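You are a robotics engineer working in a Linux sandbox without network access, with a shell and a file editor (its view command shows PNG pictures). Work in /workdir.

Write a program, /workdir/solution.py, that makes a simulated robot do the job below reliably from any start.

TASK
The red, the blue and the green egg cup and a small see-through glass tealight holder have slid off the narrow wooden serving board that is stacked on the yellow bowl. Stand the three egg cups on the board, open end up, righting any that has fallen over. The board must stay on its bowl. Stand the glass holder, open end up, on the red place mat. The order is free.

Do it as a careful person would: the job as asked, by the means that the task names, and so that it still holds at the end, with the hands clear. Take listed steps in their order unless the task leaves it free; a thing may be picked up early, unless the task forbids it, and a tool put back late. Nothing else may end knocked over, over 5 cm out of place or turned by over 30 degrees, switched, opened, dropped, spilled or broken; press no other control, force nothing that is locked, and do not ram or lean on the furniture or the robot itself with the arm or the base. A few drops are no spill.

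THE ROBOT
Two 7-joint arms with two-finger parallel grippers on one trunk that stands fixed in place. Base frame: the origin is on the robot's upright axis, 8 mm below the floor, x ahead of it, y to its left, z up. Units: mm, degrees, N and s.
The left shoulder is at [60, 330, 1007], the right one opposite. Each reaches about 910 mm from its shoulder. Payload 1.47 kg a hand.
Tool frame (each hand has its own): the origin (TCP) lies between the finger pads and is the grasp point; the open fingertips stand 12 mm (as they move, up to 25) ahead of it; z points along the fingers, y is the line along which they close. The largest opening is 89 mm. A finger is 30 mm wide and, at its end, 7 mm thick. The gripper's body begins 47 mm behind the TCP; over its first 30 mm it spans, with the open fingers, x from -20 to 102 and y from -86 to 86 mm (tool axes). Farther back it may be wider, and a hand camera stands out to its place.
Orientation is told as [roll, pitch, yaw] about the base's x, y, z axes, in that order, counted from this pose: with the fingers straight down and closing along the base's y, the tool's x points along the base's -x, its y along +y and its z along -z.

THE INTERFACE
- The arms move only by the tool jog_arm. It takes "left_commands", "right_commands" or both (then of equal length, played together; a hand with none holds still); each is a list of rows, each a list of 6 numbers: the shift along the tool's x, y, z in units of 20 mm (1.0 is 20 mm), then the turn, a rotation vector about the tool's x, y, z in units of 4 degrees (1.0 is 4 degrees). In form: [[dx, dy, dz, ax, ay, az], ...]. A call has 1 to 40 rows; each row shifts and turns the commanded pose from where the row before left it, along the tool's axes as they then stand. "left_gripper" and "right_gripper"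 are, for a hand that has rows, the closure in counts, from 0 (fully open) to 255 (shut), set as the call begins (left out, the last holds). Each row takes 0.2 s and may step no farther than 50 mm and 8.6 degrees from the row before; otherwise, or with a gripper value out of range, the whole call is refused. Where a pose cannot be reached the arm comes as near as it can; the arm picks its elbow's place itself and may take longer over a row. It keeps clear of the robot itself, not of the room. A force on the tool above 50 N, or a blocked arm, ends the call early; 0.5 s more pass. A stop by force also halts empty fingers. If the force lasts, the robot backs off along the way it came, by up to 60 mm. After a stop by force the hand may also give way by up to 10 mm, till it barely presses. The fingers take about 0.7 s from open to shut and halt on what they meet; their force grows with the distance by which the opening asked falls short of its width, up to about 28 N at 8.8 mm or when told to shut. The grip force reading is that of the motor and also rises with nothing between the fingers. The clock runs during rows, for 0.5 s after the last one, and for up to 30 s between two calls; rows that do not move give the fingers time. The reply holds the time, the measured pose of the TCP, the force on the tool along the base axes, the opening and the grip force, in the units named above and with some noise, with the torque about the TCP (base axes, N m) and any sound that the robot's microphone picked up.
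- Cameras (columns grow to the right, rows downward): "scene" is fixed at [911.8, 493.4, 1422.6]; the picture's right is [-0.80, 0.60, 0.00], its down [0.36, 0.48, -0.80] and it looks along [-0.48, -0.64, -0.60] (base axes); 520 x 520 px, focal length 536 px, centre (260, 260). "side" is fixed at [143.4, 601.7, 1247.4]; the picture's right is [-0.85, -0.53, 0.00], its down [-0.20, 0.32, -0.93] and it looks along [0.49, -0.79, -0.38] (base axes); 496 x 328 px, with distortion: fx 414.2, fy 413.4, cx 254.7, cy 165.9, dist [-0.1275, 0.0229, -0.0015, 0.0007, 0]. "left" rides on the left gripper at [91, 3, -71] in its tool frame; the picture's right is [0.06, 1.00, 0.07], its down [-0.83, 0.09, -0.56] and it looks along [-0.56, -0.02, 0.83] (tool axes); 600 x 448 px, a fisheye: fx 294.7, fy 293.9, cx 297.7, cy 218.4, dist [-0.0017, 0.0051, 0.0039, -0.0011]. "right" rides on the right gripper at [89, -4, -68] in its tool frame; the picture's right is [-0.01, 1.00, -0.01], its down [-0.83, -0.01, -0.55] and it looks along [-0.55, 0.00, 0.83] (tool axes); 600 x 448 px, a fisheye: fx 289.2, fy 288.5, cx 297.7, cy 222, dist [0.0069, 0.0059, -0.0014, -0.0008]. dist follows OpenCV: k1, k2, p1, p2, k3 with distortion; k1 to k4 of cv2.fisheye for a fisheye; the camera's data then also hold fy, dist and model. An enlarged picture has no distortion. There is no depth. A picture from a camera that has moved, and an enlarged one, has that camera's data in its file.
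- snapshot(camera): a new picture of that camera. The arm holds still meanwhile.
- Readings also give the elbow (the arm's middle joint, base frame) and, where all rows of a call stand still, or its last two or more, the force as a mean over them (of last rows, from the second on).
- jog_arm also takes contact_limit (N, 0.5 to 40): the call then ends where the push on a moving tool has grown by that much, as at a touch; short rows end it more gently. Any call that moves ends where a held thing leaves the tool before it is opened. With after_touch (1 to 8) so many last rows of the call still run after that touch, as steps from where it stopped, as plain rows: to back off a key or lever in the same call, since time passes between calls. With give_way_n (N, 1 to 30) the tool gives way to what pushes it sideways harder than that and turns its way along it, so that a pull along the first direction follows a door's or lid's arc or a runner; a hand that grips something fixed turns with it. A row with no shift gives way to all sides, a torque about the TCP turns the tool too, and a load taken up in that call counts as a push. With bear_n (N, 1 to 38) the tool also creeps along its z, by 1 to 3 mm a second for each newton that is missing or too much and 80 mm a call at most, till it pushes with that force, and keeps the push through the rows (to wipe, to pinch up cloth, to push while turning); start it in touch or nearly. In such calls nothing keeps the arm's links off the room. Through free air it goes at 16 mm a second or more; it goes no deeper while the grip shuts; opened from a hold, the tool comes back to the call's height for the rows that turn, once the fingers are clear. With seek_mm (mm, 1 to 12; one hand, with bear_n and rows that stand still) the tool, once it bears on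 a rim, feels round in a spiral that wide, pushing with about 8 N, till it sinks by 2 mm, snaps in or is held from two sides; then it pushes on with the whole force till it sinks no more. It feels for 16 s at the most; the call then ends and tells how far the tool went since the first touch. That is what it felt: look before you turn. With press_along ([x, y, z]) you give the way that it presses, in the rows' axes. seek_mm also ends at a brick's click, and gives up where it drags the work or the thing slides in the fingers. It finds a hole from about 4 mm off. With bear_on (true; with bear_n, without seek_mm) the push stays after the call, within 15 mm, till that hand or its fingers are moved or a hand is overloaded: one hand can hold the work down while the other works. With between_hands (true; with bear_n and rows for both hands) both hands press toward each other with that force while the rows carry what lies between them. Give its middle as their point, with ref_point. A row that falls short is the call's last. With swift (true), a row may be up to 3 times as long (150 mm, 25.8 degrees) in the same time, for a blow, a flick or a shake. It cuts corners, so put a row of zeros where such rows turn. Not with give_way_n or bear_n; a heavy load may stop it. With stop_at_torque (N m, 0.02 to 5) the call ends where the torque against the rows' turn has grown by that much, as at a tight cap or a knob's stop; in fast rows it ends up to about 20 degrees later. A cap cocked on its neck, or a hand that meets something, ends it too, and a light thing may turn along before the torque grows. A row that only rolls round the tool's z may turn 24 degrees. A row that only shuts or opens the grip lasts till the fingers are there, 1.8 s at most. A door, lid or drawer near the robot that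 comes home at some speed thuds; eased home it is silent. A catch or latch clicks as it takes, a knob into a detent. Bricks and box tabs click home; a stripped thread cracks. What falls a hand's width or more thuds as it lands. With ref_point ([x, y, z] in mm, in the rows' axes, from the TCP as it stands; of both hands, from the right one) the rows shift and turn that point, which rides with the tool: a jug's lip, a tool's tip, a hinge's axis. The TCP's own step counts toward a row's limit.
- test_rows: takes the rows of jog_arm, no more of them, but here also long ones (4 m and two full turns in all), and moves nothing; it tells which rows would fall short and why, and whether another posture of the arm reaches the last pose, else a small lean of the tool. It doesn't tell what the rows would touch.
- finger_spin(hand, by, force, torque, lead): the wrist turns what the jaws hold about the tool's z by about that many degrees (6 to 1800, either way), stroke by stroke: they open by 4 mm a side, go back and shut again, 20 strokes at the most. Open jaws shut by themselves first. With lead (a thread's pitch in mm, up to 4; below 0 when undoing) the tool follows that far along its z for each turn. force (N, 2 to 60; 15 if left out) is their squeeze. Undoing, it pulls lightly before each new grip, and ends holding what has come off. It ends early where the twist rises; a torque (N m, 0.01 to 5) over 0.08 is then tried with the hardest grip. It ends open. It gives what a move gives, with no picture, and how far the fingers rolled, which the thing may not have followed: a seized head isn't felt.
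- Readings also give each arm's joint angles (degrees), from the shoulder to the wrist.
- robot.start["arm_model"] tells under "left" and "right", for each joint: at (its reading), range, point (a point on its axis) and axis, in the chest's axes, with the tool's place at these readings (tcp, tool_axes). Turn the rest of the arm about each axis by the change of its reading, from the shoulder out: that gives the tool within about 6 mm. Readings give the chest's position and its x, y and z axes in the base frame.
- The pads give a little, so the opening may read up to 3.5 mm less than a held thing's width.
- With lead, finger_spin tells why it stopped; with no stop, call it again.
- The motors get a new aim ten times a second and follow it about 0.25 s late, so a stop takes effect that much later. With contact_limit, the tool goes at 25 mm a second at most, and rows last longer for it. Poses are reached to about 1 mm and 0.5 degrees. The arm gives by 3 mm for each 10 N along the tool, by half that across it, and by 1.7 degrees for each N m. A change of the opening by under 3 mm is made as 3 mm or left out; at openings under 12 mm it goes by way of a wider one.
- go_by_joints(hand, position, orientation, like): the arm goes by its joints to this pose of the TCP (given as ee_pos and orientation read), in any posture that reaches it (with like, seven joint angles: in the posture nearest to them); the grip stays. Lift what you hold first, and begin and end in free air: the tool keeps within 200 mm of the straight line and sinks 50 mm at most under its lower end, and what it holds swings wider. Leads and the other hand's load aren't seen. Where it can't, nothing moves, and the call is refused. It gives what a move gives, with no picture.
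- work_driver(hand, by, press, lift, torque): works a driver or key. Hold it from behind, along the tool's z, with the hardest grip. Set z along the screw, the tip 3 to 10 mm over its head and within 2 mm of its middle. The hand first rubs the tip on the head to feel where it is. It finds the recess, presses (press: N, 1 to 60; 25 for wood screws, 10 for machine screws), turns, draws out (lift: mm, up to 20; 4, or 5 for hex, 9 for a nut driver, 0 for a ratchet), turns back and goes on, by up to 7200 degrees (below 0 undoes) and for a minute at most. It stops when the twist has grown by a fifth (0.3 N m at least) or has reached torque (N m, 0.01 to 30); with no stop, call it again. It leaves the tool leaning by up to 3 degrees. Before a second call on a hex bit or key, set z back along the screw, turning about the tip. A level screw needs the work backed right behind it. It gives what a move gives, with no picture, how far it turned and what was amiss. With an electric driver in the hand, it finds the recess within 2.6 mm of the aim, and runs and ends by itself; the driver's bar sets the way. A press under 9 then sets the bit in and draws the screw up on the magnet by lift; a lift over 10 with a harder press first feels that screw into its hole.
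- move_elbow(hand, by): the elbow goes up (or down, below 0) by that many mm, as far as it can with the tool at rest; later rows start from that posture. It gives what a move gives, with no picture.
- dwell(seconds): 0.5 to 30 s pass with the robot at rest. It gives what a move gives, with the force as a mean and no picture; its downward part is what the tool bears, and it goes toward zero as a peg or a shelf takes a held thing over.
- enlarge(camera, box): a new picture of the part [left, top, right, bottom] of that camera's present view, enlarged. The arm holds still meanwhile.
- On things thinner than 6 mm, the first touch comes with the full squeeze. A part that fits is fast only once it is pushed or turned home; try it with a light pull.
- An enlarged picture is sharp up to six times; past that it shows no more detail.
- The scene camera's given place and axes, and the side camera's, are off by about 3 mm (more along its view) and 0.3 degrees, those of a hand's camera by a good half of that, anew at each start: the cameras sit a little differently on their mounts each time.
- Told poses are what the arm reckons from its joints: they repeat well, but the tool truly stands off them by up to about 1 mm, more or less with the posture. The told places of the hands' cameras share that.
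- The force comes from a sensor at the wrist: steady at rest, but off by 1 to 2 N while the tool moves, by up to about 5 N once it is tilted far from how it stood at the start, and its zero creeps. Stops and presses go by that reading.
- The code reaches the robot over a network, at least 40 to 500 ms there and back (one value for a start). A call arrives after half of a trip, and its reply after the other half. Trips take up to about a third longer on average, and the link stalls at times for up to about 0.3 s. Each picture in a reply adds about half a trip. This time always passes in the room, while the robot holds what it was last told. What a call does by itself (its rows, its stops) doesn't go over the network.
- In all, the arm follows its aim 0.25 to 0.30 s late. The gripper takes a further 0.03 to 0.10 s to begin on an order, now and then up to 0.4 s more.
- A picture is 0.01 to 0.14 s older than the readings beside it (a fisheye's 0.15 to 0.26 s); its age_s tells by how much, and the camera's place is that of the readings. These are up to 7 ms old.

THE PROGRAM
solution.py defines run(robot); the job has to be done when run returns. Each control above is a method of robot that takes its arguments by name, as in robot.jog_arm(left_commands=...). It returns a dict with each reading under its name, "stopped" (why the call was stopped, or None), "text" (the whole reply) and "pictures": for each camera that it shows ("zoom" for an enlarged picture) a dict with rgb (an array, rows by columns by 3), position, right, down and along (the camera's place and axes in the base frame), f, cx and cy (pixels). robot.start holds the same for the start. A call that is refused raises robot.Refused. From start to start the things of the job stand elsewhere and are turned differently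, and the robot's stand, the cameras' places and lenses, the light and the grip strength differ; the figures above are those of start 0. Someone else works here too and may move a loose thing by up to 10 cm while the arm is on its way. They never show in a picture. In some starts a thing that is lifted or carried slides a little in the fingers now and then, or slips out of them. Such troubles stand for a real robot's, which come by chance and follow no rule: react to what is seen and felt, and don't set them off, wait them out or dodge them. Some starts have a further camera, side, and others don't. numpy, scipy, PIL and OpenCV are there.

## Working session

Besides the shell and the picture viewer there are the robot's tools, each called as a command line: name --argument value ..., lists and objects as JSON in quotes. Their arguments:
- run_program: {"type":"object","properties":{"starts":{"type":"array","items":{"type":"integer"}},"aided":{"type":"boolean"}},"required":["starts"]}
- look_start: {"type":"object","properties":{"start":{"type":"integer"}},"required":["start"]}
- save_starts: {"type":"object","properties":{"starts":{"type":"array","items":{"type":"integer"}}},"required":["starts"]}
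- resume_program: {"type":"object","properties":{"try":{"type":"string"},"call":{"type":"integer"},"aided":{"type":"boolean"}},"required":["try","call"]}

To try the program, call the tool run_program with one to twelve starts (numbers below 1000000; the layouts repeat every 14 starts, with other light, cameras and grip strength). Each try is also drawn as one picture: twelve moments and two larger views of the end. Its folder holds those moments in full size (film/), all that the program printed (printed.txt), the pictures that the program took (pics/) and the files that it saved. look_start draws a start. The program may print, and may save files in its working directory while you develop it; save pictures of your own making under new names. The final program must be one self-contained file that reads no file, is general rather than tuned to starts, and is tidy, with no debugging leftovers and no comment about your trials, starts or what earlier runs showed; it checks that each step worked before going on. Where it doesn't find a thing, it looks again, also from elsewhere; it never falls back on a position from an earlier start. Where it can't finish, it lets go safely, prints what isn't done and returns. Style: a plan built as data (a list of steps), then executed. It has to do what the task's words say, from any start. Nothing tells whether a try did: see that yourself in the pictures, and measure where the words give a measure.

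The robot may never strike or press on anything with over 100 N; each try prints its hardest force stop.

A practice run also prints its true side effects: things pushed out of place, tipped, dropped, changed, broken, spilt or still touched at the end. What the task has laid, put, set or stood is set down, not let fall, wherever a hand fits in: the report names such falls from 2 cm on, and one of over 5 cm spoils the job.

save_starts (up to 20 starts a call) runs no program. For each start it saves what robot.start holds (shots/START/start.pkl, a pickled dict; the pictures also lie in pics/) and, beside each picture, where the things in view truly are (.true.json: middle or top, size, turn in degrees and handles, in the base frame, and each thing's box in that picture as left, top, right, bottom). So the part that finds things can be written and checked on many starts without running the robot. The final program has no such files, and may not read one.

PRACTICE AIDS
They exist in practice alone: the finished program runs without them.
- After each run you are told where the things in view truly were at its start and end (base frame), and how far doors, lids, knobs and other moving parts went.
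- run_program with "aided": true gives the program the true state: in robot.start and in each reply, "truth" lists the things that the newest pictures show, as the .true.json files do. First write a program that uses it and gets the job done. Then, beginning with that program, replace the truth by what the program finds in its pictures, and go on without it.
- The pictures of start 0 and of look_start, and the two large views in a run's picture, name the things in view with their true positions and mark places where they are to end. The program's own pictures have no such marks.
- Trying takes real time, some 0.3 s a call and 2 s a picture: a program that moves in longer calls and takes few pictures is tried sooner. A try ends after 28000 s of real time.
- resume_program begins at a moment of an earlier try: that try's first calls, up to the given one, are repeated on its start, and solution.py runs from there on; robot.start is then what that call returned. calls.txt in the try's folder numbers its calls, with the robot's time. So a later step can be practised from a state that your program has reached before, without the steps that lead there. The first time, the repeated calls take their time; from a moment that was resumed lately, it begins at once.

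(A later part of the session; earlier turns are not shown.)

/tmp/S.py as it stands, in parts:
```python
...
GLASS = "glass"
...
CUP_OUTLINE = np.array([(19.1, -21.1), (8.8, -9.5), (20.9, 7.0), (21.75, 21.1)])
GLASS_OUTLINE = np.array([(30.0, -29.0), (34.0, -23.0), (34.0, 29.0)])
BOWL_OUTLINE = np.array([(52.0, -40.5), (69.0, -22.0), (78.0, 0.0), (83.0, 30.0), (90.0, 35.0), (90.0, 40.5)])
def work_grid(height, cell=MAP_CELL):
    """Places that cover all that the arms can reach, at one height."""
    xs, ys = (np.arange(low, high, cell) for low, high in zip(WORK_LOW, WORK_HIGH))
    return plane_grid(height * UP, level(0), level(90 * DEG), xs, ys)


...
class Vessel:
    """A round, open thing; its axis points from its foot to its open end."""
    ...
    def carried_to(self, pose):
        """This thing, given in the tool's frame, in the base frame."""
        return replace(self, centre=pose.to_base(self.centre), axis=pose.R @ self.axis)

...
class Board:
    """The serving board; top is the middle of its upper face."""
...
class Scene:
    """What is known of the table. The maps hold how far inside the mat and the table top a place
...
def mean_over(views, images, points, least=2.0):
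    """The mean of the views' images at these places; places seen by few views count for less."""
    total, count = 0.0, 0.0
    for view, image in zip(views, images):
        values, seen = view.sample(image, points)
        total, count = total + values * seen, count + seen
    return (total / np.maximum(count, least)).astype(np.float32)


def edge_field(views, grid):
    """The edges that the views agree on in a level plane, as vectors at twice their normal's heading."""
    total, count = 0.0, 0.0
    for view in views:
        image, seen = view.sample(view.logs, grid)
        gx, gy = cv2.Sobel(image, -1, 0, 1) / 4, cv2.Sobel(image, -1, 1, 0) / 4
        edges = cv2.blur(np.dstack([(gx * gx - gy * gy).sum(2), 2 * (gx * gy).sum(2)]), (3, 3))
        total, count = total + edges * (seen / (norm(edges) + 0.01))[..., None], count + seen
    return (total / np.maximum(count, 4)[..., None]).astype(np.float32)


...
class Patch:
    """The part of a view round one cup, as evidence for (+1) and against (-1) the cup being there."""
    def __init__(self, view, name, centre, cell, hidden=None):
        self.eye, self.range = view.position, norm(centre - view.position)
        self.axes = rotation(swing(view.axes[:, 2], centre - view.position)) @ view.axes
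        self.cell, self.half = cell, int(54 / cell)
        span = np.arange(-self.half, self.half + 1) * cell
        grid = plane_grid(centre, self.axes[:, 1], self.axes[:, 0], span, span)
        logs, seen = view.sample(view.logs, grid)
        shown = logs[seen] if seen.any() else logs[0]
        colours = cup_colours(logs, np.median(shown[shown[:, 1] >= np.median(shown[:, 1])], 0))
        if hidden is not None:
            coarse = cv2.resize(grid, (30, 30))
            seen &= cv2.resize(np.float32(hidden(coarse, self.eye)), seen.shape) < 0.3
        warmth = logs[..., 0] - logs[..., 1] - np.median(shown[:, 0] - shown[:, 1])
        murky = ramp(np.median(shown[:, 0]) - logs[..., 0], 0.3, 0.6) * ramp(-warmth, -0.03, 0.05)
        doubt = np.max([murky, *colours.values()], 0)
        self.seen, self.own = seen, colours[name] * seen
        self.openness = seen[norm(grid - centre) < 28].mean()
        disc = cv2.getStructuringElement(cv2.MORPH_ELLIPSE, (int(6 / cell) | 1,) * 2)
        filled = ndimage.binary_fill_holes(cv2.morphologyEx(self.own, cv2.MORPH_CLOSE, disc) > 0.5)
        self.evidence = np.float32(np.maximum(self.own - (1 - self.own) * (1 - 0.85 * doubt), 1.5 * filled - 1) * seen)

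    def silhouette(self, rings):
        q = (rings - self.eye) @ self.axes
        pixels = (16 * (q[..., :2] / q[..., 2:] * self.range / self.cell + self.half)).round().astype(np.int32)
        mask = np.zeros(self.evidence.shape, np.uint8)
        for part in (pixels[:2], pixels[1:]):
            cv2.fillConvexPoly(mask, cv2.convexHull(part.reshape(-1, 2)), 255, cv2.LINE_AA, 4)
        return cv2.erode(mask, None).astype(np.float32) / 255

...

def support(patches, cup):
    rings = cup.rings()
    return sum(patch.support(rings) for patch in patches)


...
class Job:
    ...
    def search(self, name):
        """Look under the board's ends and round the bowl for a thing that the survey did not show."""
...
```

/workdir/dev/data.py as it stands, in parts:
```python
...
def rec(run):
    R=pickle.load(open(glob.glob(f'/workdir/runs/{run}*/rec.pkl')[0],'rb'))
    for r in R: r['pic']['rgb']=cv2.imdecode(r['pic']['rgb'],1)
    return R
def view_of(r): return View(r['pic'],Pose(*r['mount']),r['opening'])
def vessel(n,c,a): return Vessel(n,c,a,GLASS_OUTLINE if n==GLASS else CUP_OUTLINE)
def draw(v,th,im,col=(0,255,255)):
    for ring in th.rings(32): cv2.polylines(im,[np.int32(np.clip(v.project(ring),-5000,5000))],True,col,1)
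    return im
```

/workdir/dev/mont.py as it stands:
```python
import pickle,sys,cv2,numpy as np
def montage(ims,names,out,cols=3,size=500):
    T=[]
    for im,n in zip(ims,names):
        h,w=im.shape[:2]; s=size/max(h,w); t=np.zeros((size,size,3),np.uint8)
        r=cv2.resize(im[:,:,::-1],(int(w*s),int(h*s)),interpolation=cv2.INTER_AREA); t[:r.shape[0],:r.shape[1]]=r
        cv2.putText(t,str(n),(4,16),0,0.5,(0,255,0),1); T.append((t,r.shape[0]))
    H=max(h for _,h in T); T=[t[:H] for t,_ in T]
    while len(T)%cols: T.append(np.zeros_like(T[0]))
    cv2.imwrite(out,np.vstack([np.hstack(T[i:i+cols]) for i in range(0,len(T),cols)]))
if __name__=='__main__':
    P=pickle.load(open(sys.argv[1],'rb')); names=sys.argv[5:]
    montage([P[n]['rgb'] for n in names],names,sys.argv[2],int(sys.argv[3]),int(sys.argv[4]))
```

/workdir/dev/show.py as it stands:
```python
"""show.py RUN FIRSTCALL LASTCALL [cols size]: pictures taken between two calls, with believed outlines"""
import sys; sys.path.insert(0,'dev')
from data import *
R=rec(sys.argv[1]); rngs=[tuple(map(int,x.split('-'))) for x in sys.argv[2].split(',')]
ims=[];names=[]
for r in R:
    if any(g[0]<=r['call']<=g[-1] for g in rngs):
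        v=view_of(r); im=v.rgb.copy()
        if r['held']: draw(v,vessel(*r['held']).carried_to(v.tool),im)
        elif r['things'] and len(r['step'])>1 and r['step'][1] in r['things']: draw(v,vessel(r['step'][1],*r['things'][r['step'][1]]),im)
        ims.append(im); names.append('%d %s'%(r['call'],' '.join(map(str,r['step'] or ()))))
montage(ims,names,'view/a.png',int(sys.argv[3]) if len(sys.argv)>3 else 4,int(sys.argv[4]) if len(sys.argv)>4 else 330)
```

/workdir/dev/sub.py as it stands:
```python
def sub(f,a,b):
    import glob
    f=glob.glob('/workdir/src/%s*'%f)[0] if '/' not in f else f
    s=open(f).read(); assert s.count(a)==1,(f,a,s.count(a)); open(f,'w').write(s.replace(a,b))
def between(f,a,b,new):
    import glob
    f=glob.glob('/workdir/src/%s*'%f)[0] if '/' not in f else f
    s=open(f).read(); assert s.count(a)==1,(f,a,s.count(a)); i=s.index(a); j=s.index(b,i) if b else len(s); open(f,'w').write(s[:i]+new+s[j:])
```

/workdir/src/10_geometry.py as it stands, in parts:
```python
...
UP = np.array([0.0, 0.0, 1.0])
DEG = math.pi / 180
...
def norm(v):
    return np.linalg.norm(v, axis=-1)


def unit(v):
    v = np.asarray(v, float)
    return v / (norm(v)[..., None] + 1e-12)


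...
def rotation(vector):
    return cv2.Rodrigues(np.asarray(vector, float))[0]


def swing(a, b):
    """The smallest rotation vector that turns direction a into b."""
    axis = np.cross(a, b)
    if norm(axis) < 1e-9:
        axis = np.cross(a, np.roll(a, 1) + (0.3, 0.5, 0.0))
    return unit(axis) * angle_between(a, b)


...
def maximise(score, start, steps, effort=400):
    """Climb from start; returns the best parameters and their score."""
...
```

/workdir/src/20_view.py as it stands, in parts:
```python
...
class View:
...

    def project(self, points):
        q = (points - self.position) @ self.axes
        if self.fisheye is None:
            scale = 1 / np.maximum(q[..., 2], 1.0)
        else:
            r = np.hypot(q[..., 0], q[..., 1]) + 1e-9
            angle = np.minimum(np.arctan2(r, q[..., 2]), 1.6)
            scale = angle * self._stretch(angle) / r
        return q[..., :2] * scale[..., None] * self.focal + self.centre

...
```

```bash
cd /workdir; cat > dev/log.sh <<'E'
#!/bin/sh
sed -e 's/stop: stopped in row \([0-9]*\) ([a-z ]*): the force on the tool changed by as much as was asked; the */touch r\1 /' -e 's/  */ /g' -e 's/\[ /[/g' -e 's/\.0\([] ]\)/\1/g' /workdir/runs/$1*/log.txt | cut -c1-190
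E
chmod +x dev/log.sh; dev/log.sh 008_start1; echo; dev/log.sh 008_start3 | sed -n '6,200p'
```

```text
#0 t0 survey
 table 751.6 board [617.2 72.7 838.2] 106.9 | glass [522 -93 781] 0 | red [666 272 772] 86 | blue [501 618 773] 0 | green [492 189 773] 0 cpu15
#18 t30 feel_table
 #23 touch r14 [554.3, 375.2, 777.1] [-0.1, -0.1, 0.6] 0.0
 table 752.8 [753]
#24 t57 inspect glass
 at [523 -94.2 781.8] tilt0 err [0 -1.2 -0.2] tilt 0
#31 t68 pick glass
 p[523 -94.2 787.8] h-10 t0 r0 w68+19 held[0 0 6] [0 0 -1] gap15.2 top99 cpu0
 at [522.7 -94.4 781.8] tilt0 err [-0.3 -1.4 -0.2] tilt 0
 opening 65.1
#37 t82 put glass
 load [0 0 6] [0 0 -1] tilt0 err [-1 -1 29.5] tilt 0
 p[666 -318 789.3] h-28 t0 r0 w68+19 held[0 0 6] [0 0 -1] gap86.5 top110 cpu0
 load [0 0 6] [0 0 -1] tilt0 err [143.8 -224.7 31.8] tilt 0
 #42 touch r17 [667.2, -318.2, 788.9] [-0.3, 0.2, -1.1] 65.1
 load [0 0 6] [0 0 -1] tilt0 err [0.2 -1.2 -30.1] tilt 0
 release dz -0.3
 at [666.6 -319.2 783.3] tilt0 err [-0.4 -1.2 0.3] tilt 0
#45 t99 inspect blue
 at [500.5 616.8 773.9] tilt0 err [-1.5 0.8 0.9] tilt 0
#52 t110 pick blue
 p[500.5 616.8 789.9] h30 t0 r0 w44+19 held[0 0 16] [0 0 -1] gap95.2 top101 cpu0
 at [500.3 616.8 773.9] tilt0 err [-1.7 0.8 0.9] tilt 0
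 opening 42.1
#58 t124 put blue
 load [-4.4 0 20.8] [0 0 -1] tilt0 err [-4.8 -3.2 -4.1] tilt 1
 p[637.2 17.4 881.3] h-28 t0 r0 w44+19 held[-4.4 0 20.8] [0 0 -1] gap21.5 top158 cpu0
 load [-5.1 0 20.5] [0 0 -1] tilt0 err [-6.1 2.9 -4.3] tilt 1
 #65 touch r29 [638.6, 17.8, 876.4] [0.0, -0.1, 0.6] 42.1
 load [-5.3 0 20.2] [0 0 -1] tilt0 err [-6.2 3.3 -3.8] tilt 1
 release dz -4.9
 at [638.4 19.4 860.5] tilt0 err [-0.6 2.4 0.5] tilt 0
#69 t148 inspect green
 at [492.3 188.2 773.9] tilt0 err [-0.7 1.2 0.9] tilt 0
#75 t155 pick green
 p[491.5 188.1 790] h10 t10 r0 w44+19 held[-2 0 16] [0.2 0 -1] gap17.3 top110 cpu1
 at [492.2 188.2 773.9] tilt0 err [-0.8 1.2 0.9] tilt 0
 opening 42.8
#81 t171 put green
 load [-29.9 0 30.8] [0.6 0 -0.8] tilt28 err [-25.8 -4.4 -18.8] tilt 1
 p[619.6 68.4 903.3] h-58 t39 r0 w44+19 held[-29.9 0 30.8] [0.6 0 -0.8] gap19.5 top180 cpu0
 load [-10 0 22.8] [0 0 -1] tilt36 err [-1.6 2.5 -10.5] tilt 29
 p[620 63.4 883.7] h-73 t2 r0 w44+19 held[-10 0 22.8] [0 0 -1] gap20 top200 cpu0
 load [-11 0 23.2] [0 0 -1] tilt0 err [-2.2 9.7 -6.9] tilt 8
 #91 touch r28 [620.3, 63.0, 879.3] [0.0, 0.0, 0.5] 42.8
 load [-36.4 0 34.4] [0.6 0 -0.8] tilt38 err [-10 32.5 -18.5] tilt 8
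 release dz -4.4
 at [609.9 83.1 867.9] tilt39 err [-9.1 18.1 7.9] tilt 0
#95 t196 inspect red
 at [665.8 272.5 773.2] tilt86 err [-1.2 1.5 1.2] tilt 88
#101 t204 pick red
 p[656.5 288.5 785.2] h-60 t52 r0 w44+19 held[2 0 22] [-0.6 0 -0.8] gap38.5 top72 cpu5
 at [668 272.5 773.2] tilt86 err [1 1.5 1.2] tilt 88
 opening 39.6
#107 t225 put red
 load [1.7 0 23.8] [-0.6 0 -0.8] tilt87 err [0.6 0.3 0.2] tilt 88
 p[566.5 363.5 794.6] h17 t-34 r-0 w44+19 held[1.7 0 23.8] [-0.6 0 -0.8] gap27.1 top240 cpu0
 load [0.7 0 27.3] [-0.7 0 -0.7] tilt8 err [-3.3 -0.4 -1.4] tilt 3
 #114 touch r16 [566.9, 363.9, 795.6] [0.8, -0.5, 0.6] 39.6
 load [1.3 0 27.1] [-0.7 0 -0.7] tilt8 err [-2.8 -0.2 -1.4] tilt 3
 release dz 1.0
 at [554.7 360.9 773.9] tilt0 err [-2.3 0.9 0.9] tilt 0
#118 t247 inspect green
 short: left hand would fall short: row 3 (row 3: the arm is stretched; short by 33 mm and 0 degrees; another posture of the arm reaches the last pose)
 short: left hand would fall short: row 2, 3, 4 (row 2: the arm is stretched; short by 23 mm and 0 degrees; another posture of the arm reaches the last pose)
 at [617.6 66.5 860.5] tilt0 err [-1.4 1.5 0.5] tilt 0
#126 t257 pick green
#126 t257 put green
#126 t257 inspect red
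 at [558.3 360 773.9] tilt0 err [1.3 -0 0.9] tilt 0
#132 t266 pick red
 p[558.3 360 789.9] h0 t0 r0 w44+19 held[0 0 16] [0 0 -1] gap68.2 top101 cpu1
 at [557.1 360.8 773.9] tilt0 err [0.1 0.8 0.9] tilt 0
 opening 42.3
#138 t281 put red
 load [-9.6 0 24.2] [0 0 -1] tilt0 err [-8.6 -0.7 -8.1] tilt 0
 p[604.2 115.5 884.7] h-73 t0 r0 w44+19 held[-9.6 0 24.2] [0 0 -1] gap24.8 top162 cpu0
 load [-10.1 0 24] [0 0 -1] tilt0 err [-3 8.6 -7.9] tilt 0
 #146 touch r3 c [604.1, 115.0, 876.5] [0.6, 0.1, 1.1] 42.3
 load [-14.6 0 27.2] [0 0 -1] tilt0 err [-4.1 12.9 -10.7] tilt 0
 release dz -8.2
 at [605.3 119.1 860.5] tilt0 err [1.3 3.1 0.5] tilt 0
#150 t303 survey
 table 752.8 board [617.2 72.4 839.4] 106.9 | glass [668 -319 782] 0 | red [604 117 861] 0 | blue [639 18 861] 0 | green [618 67 861] 0 cpu13
end #167 t330 cpu57

#24 t60 inspect glass
 at [562.9 -108.7 781.5] tilt0 err [-1.1 -0.7 0.5] tilt 0
#31 t74 pick glass
 p[562.7 -108.7 787.9] h20 t20 r0 w68+19 held[-2 0 6] [0.3 0 -0.9] gap39.9 top95 cpu0
 at [562.5 -108.6 781.5] tilt0 err [-1.5 -0.6 0.5] tilt 0
 opening 64.8
#37 t89 put glass
 load [-2 0 6] [0.3 0 -0.9] tilt0 err [-0.8 -0.2 30] tilt 0
 p[713.8 -396 789.4] h-12 t20 r0 w68+19 held[-2 0 6] [0.3 0 -0.9] gap31.2 top140 cpu0
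 load [-2 0 6] [0.3 0 -0.9] tilt0 err [149.7 -288.7 31.7] tilt 0
 #42 touch r16 [713.3, -396.4, 790.2] [-0.2, 0.5, -2] 64.8
 load [-2 0 6] [0.3 0 -0.9] tilt0 err [-1.5 0.6 -27.1] tilt 0
 release dz 0.8
 at [713.1 -396.7 783] tilt0 err [-1.9 0.3 1] tilt 0
#45 t109 inspect blue
 at [655.9 221.8 773.6] tilt0 err [0.9 0.8 0.6] tilt 0
#52 t123 pick blue
 p[651.4 223.5 790.1] h-20 t52 r0 w44+19 held[-10 0 14] [0.8 0 -0.6] gap17.1 top77 cpu6
 at [657 220.6 773.6] tilt0 err [2 -0.4 0.6] tilt 0
 opening 41.6
#58 t147 put blue
 load [-14.9 0 17.2] [0.8 0 -0.6] tilt0 err [1.5 0.1 -5.4] tilt 1
 p[683.4 -36.8 882.6] h-42 t52 r-0 w44+19 held[-14.9 0 17.2] [0.8 0 -0.6] gap19 top170 cpu0
 load [-14.3 0 16.8] [0.8 0 -0.6] tilt0 err [1.5 -0.5 -4.4] tilt 1
 #65 touch r29 [682.6, -36.2, 876.9] [-0.1, 0.1, 1.2] 41.6
 load [-12.8 0 14.6] [0.8 0 -0.6] tilt0 err [0.3 -0.6 -2.2] tilt 0
 release dz -5.6
 at [684.8 -37.5 860.2] tilt0 err [0.8 -0.5 0.2] tilt 0
#69 t171 inspect red
 at [697 204.6 773.6] tilt0 err [3 -0.4 0.6] tilt 0
#75 t181 pick red
 p[682.4 209.9 794.6] h-20 t69 r0 w44+19 held[-14 0 22] [0.9 0 -0.4] gap3.1 top65 cpu3
 at [697.7 204.2 773.6] tilt0 err [3.7 -0.8 0.6] tilt 0
 opening 40.2
#81 t201 put red
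 load [-16.3 0 26.6] [0.9 0 -0.5] tilt9 err [5.9 -2.6 -3.7] tilt 0
 p[675.5 27.6 887.7] h-57 t60 r0 w44+19 held[-16.3 0 26.6] [0.9 0 -0.5] gap15.7 top165 cpu0
 load [-11.6 0 21.2] [0.9 0 -0.5] tilt0 err [2.1 -3.3 2.3] tilt 9
 p[679.7 27.1 880.9] h-72 t60 r0 w44+19 held[-11.6 0 21.2] [0.9 0 -0.5] gap18.6 top158 cpu0
 load [-11 0 20.6] [0.9 0 -0.5] tilt0 err [0.8 -2.7 2.6] tilt 9
 #91 touch r14 [679.4, 27.3, 884.9] [-0.2, 0.5, 1] 39.9
 load [-10.6 0 19.8] [0.9 0 -0.5] tilt0 err [1.2 -2.9 3.8] tilt 9
 release dz 4.0
 at [684.3 17.4 864.8] tilt16 err [2.3 -5.6 4.8] tilt 0
#95 t226 inspect green
 at [737.8 217.7 773.6] tilt0 err [2.8 -0.3 0.6] tilt 0
#101 t236 pick green
 p[737.6 218.5 789.7] h100 t-10 r-0 w44+19 held[2 0 16] [-0.2 -0 -1] gap21.3 top100 cpu5
 SETBACK the green one is not where it was expected
#104 t247 survey
 table 752.5 board [688.8 18.4 839.1] 93.1 | glass [713 -397 782] 0 | red [685 23 860] 0 | blue [686 -38 860] 0 | green [680 142 774] 0 cpu19
#121 t278 inspect green
 at [678.4 140.2 773.6] tilt0 err [1.4 -0.8 0.6] tilt 0
#127 t310 pick green
 p[678.4 155.7 794.6] h-90 t69 r0 w44+19 held[-14 0 22] [0.9 0 -0.4] gap14.7 top110 cpu5
 at [677.9 138.7 773.6] tilt0 err [0.9 -2.3 0.6] tilt 0
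 opening 43.0
#133 t333 put green
 load [-16.4 0 22.2] [0.9 0 -0.4] tilt1 err [0.1 -1.8 -2.2] tilt 1
 p[680.7 97.4 883.5] h-72 t69 r0 w44+19 held[-16.4 0 22.2] [0.9 0 -0.4] gap23.1 top161 cpu0
 load [-17 0 22.7] [0.9 0 -0.4] tilt0 err [0.2 -2.2 -3] tilt 0
 #140 touch r22 [680.7, 96.7, 880.9] [-0.1, 0.4, 1.1] 43.0
 load [-16.8 0 22.8] [0.9 0 -0.4] tilt0 err [0.5 -1.7 -3] tilt 0
 release dz -2.6
 at [685.7 82.7 860.2] tilt0 err [0.7 -1.3 0.2] tilt 0
#144 t355 survey
 table 752.5 board [685.9 18.5 839.1] 93.1 | glass [713 -397 782] 0 | red [685 24 860] 0 | blue [686 -37 860] 0 | green [685 85 860] 0 cpu12
end #161 t388 cpu79
```

```bash
cd /workdir && ls runs/008_start1/film; cat > dev/ends.py <<'E'
"""ends.py RUNPREFIX: the board and the mat at the end of each try"""
import sys; sys.path.insert(0,'dev')
from data import *
ims=[];names=[]
for d in sorted(sum((glob.glob(f'runs/{p}*') for p in sys.argv[1:]),[]),key=lambda d:(d[:8],int(d.split('start')[1]))):
    f=sorted(glob.glob(d+'/film/*'))
    film=cv2.imread(d+'/film.png')
    last=[x for x in f if 'scene' in x or True]
    im=cv2.imread(sorted(x for x in f if re.search(r'/\d+[^/]*png$',x))[-1])[...,::-1]
    h,w=im.shape[:2]; ims.append(cv2.resize(im[int(.3*h):int(.92*h),:int(.7*w)],None,fx=2,fy=2,interpolation=cv2.INTER_CUBIC)); names.append(d[5:])
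montage(ims,names,'view/a.png',4,420)
E
python3 dev/ends.py 008
```

```text
00_0s.png
01_17s.png
02_45s.png
03_63s.png
04_87s.png
05_110s.png
06_144s.png
07_171s.png
08_204s.png
09_247s.png
10_297s.png
11_331s.png
```

View /workdir/view/a.png

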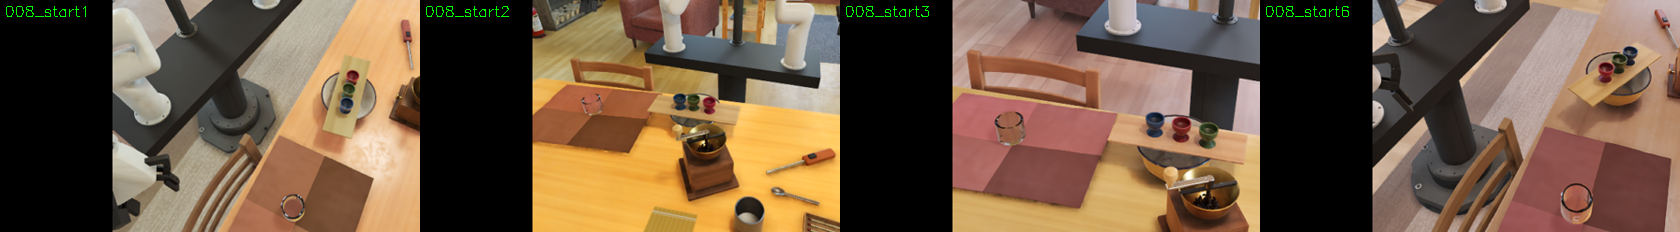

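```bash
cd /workdir && sed -i 's/ims.append(cv2.resize(im\[int(.3\*h):int(.92\*h),:int(.7\*w)\],None,fx=2,fy=2,interpolation=cv2.INTER_CUBIC))/ims.append(np.ascontiguousarray(im[:,im.max((0,2))>0]))/' dev/ends.py && cat > dev/show_load.py <<'E'
import sys; sys.path.insert(0,'dev')
from data import *
ims=[];names=[]
for run in sys.argv[1:]:
    seen=set()
    for r in rec(run):
        if r['held'] and r['held'][0]!=GLASS and r['pic'].get('model')!='fisheye':
            key=(r['held'][0],r['call']//25)
            if key in seen: continue
            seen|={key,(key[0],key[1]+1)}
            v=view_of(r); th=vessel(*r['held']).carried_to(v.tool); p=Patch(v,th.name,th.centre,0.7)
            ims+=[draw(v,th,v.rgb.copy()),np.dstack([np.uint8(127+127*p.evidence)]*3)]; names+=[run+' %d'%r['call'],'']
montage(ims,names,'view/a.png',6,280)
E
python3 dev/show_load.py 008_start1 008_start2 008_start3
```

```text
(no output)
```

View /workdir/view/a.png

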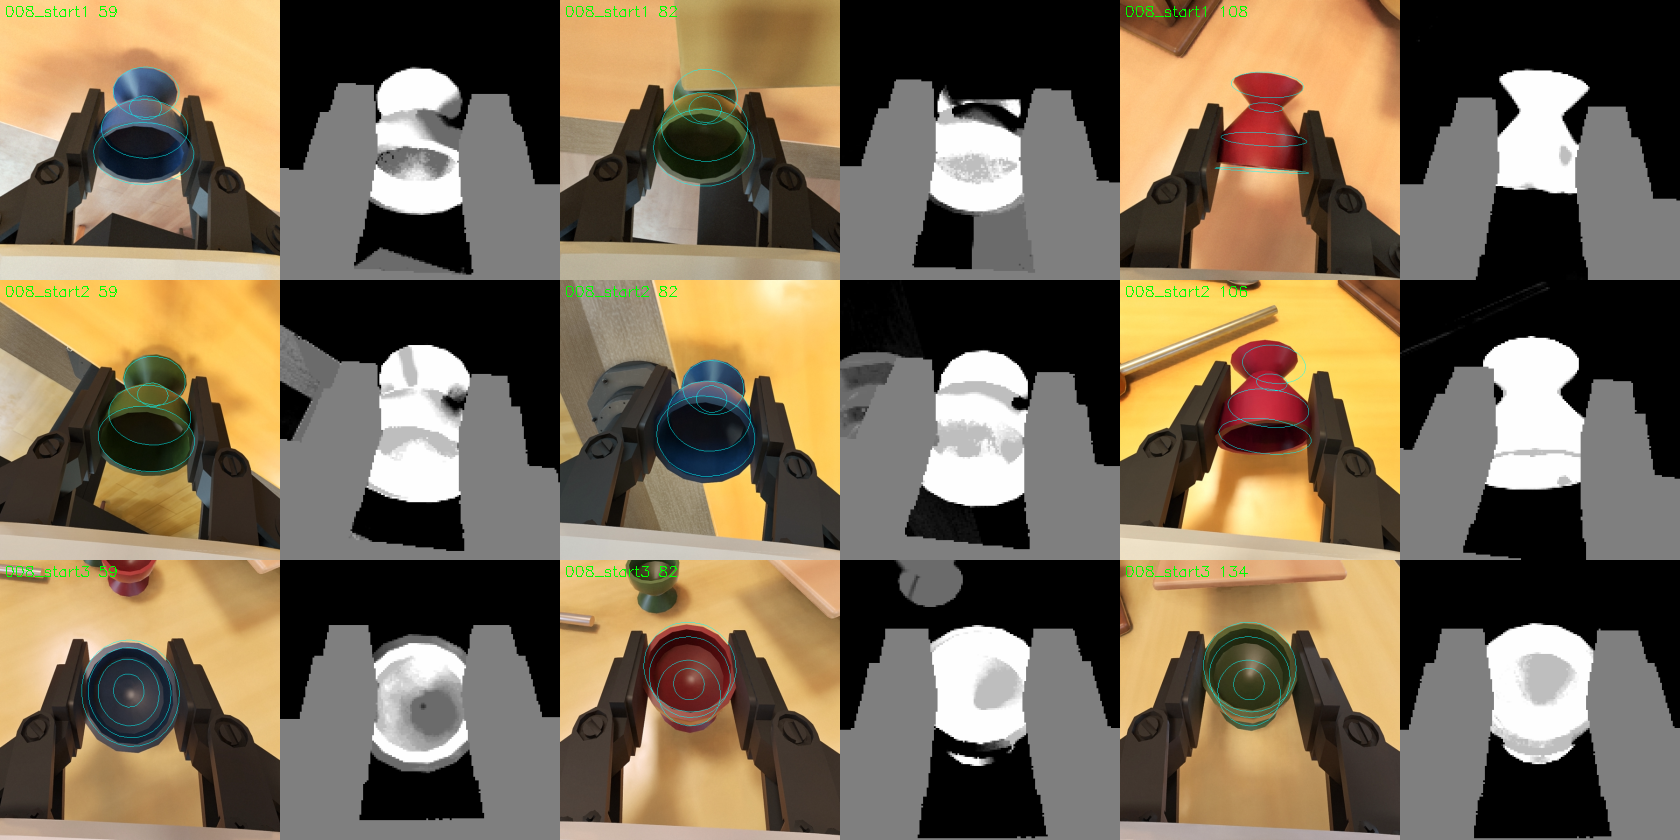

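```bash
cd /workdir && PYTHONPATH=dev python3 - <<'E'
from sub import *
sub('40','''def edge_field(views, grid):
    """The edges that the views agree on in a level plane, as vectors at twice their normal's heading."""''','''def edge_field(views, grid, least=4):
    """The edges that the views agree on in a plane, as vectors at twice their normal's angle in the grid."""''')
sub('40','np.maximum(count, 4)','np.maximum(count, least)')
sub('44','''        self.evidence = np.float32(np.maximum(self.own - (1 - self.own) * (1 - 0.85 * doubt), 1.5 * filled - 1) * seen)
''','''        self.evidence = np.float32(np.maximum(self.own - (1 - self.own) * (1 - 0.85 * doubt), 1.5 * filled - 1) * seen)
        self.edges = edge_field([view], grid, 1) * seen[..., None]
''')
between('44','''    def silhouette(self, rings):''','''        mask = np.zeros(self.evidence''','''    def project(self, points):
        q = (points - self.eye) @ self.axes
        return np.float32(q[..., :2] / np.maximum(q[..., 2:], 1) * self.range / self.cell + self.half)

    def silhouette(self, rings):
        pixels = (16 * self.project(rings)).round().astype(np.int32)
''')
sub('44','''

def support(patches, cup):''','''
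    def edge_support(self, cup):
        """How much of the cup's contour, its rim and its foot lies on edges of the picture."""
        rings = cup.rings(24)
        pixels = self.project(rings)
        height = (self.eye - cup.centre) @ cup.axis
        front, behind = (cv2.convexHull(part.reshape(-1, 2))[:, 0] for part in (pixels[1:], pixels[:2]))
        if height < cup.outline[1, 1]:
            front, behind = behind, front
        cover = cv2.fillConvexPoly(np.zeros(self.seen.shape, np.uint8), np.int32(front.round()), 1)
        total = self.along(front, 1) + self.along(behind, 1 - cover)
        if abs(height) > cup.half_height:
            total += self.along(pixels[-1 if height > 0 else 0], cv2.erode(cover, None, iterations=2))
        if height > cup.half_height + 0.3 * self.range:
            total += self.along(self.project(rings[-1] - CUP_WALL * unit(rings[-1] - rings[-1].mean(0))), 1)
        return total * self.cell / 300

    def along(self, loop, shown):
        """The length in cells over which a closed line follows edges, where it is shown."""
        sides = np.roll(loop, -1, 0) - loop
        points = loop[:, None] + sides[:, None] * np.float32([[0.12], [0.38], [0.62], [0.88]])
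        edges = cv2.remap(self.edges, points, None, cv2.INTER_LINEAR)
        if np.ndim(shown):
            edges *= cv2.remap(shown, points, None, cv2.INTER_NEAREST)[..., None]
        x, y = sides.T
        wanted = np.stack([x * x - y * y, -2 * x * y], 1) / (norm(sides)[:, None] + 1e-6)
        return float(np.maximum((edges * wanted[:, None]).sum(2), 0).mean(1).sum())


def support(patches, cup):''')
sub('30','GLASS_OUTLINE =','CUP_WALL = 2.5\nGLASS_OUTLINE =')
E
cat >> dev/data.py <<'E'
def scene_of(r):
    t,b,bowl=r['scene']; z=np.zeros(work_grid(0).shape[:2])
    return Scene(t,Board(*b),Vessel('bowl',bowl,UP,BOWL_OUTLINE),z,z+200,z,{k:vessel(k,*x) for k,x in r['things'].items()})
def true_of(r,th):
    c=[t for t in r['truth'] or [] if t['name']==('tealight holder' if th.name==GLASS else 'egg cup')]
    return min(c,key=lambda t:norm(th.centre-t['centre'])) if c else None
np.set_printoptions(precision=1,suppress=True,linewidth=200,floatmode='fixed')
E
cat > /tmp/e.py <<'E'
import sys; sys.path.insert(0,'dev')
from data import *
ims=[]
for run,calls in (('008_start1',(59,108)),('008_start2',(59,106)),('008_start3',(59,82))):
    for r in rec(run):
        if r['call'] in calls:
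            v=view_of(r); th=vessel(*r['held']).carried_to(v.tool); p=Patch(v,th.name,th.centre,0.5,scene_of(r).hidden)
            t=true_of(r,th); print(t['size'],r['opening'],t['tilt'],end=' ')
            th=replace(th,outline=CUP_OUTLINE*t['size'][0]/43.5)
            side=rotation(swing(UP,th.axis))[:,:2]
            f=lambda q:replace(th,centre=th.centre+q[:3],axis=unit(th.axis+side@q[3:5]))
            q,b=max((maximise(lambda q:p.edge_support(f(q)),np.random.randn(5)*[1,1,1,.03,.03]*(i>0),[2,2,2,.1,.1]) for i in range(8)),key=lambda x:x[1])
            print('%.2f>%.2f'%(p.edge_support(th),b),f(q).centre-t['centre'],round(f(q).tilt/DEG))
            ims+=[draw(v,f(q),v.rgb.copy())[100:480,110:490],np.dstack([np.uint8(255*norm(p.edges))]*3)[30:-30,30:-30]]
montage(ims,['']*20,'view/a.png',4,380)
E
python3 /tmp/e.py
```

```text
[43.0, 43.0, 42.0] 42.1 1 0.68>0.73 [-2.5 -0.2 -0.7] 3
[43.0, 43.0, 42.0] 39.6 88 0.40>0.53 [1.6 1.5 0.4] 87
[45.0, 45.0, 43.0] 40.8 1 0.70>0.73 [ 0.9  2.2 -1.0] 1
[45.0, 45.0, 43.0] 41.6 88 0.46>0.80 [1.4 0.8 2.1] 87
[44.0, 44.0, 42.0] 41.6 1 0.23>0.54 [-0.0 -2.3  2.0] 10
[44.0, 44.0, 42.0] 40.2 0 0.41>0.72 [ 0.2 -0.0  2.0] 1
```

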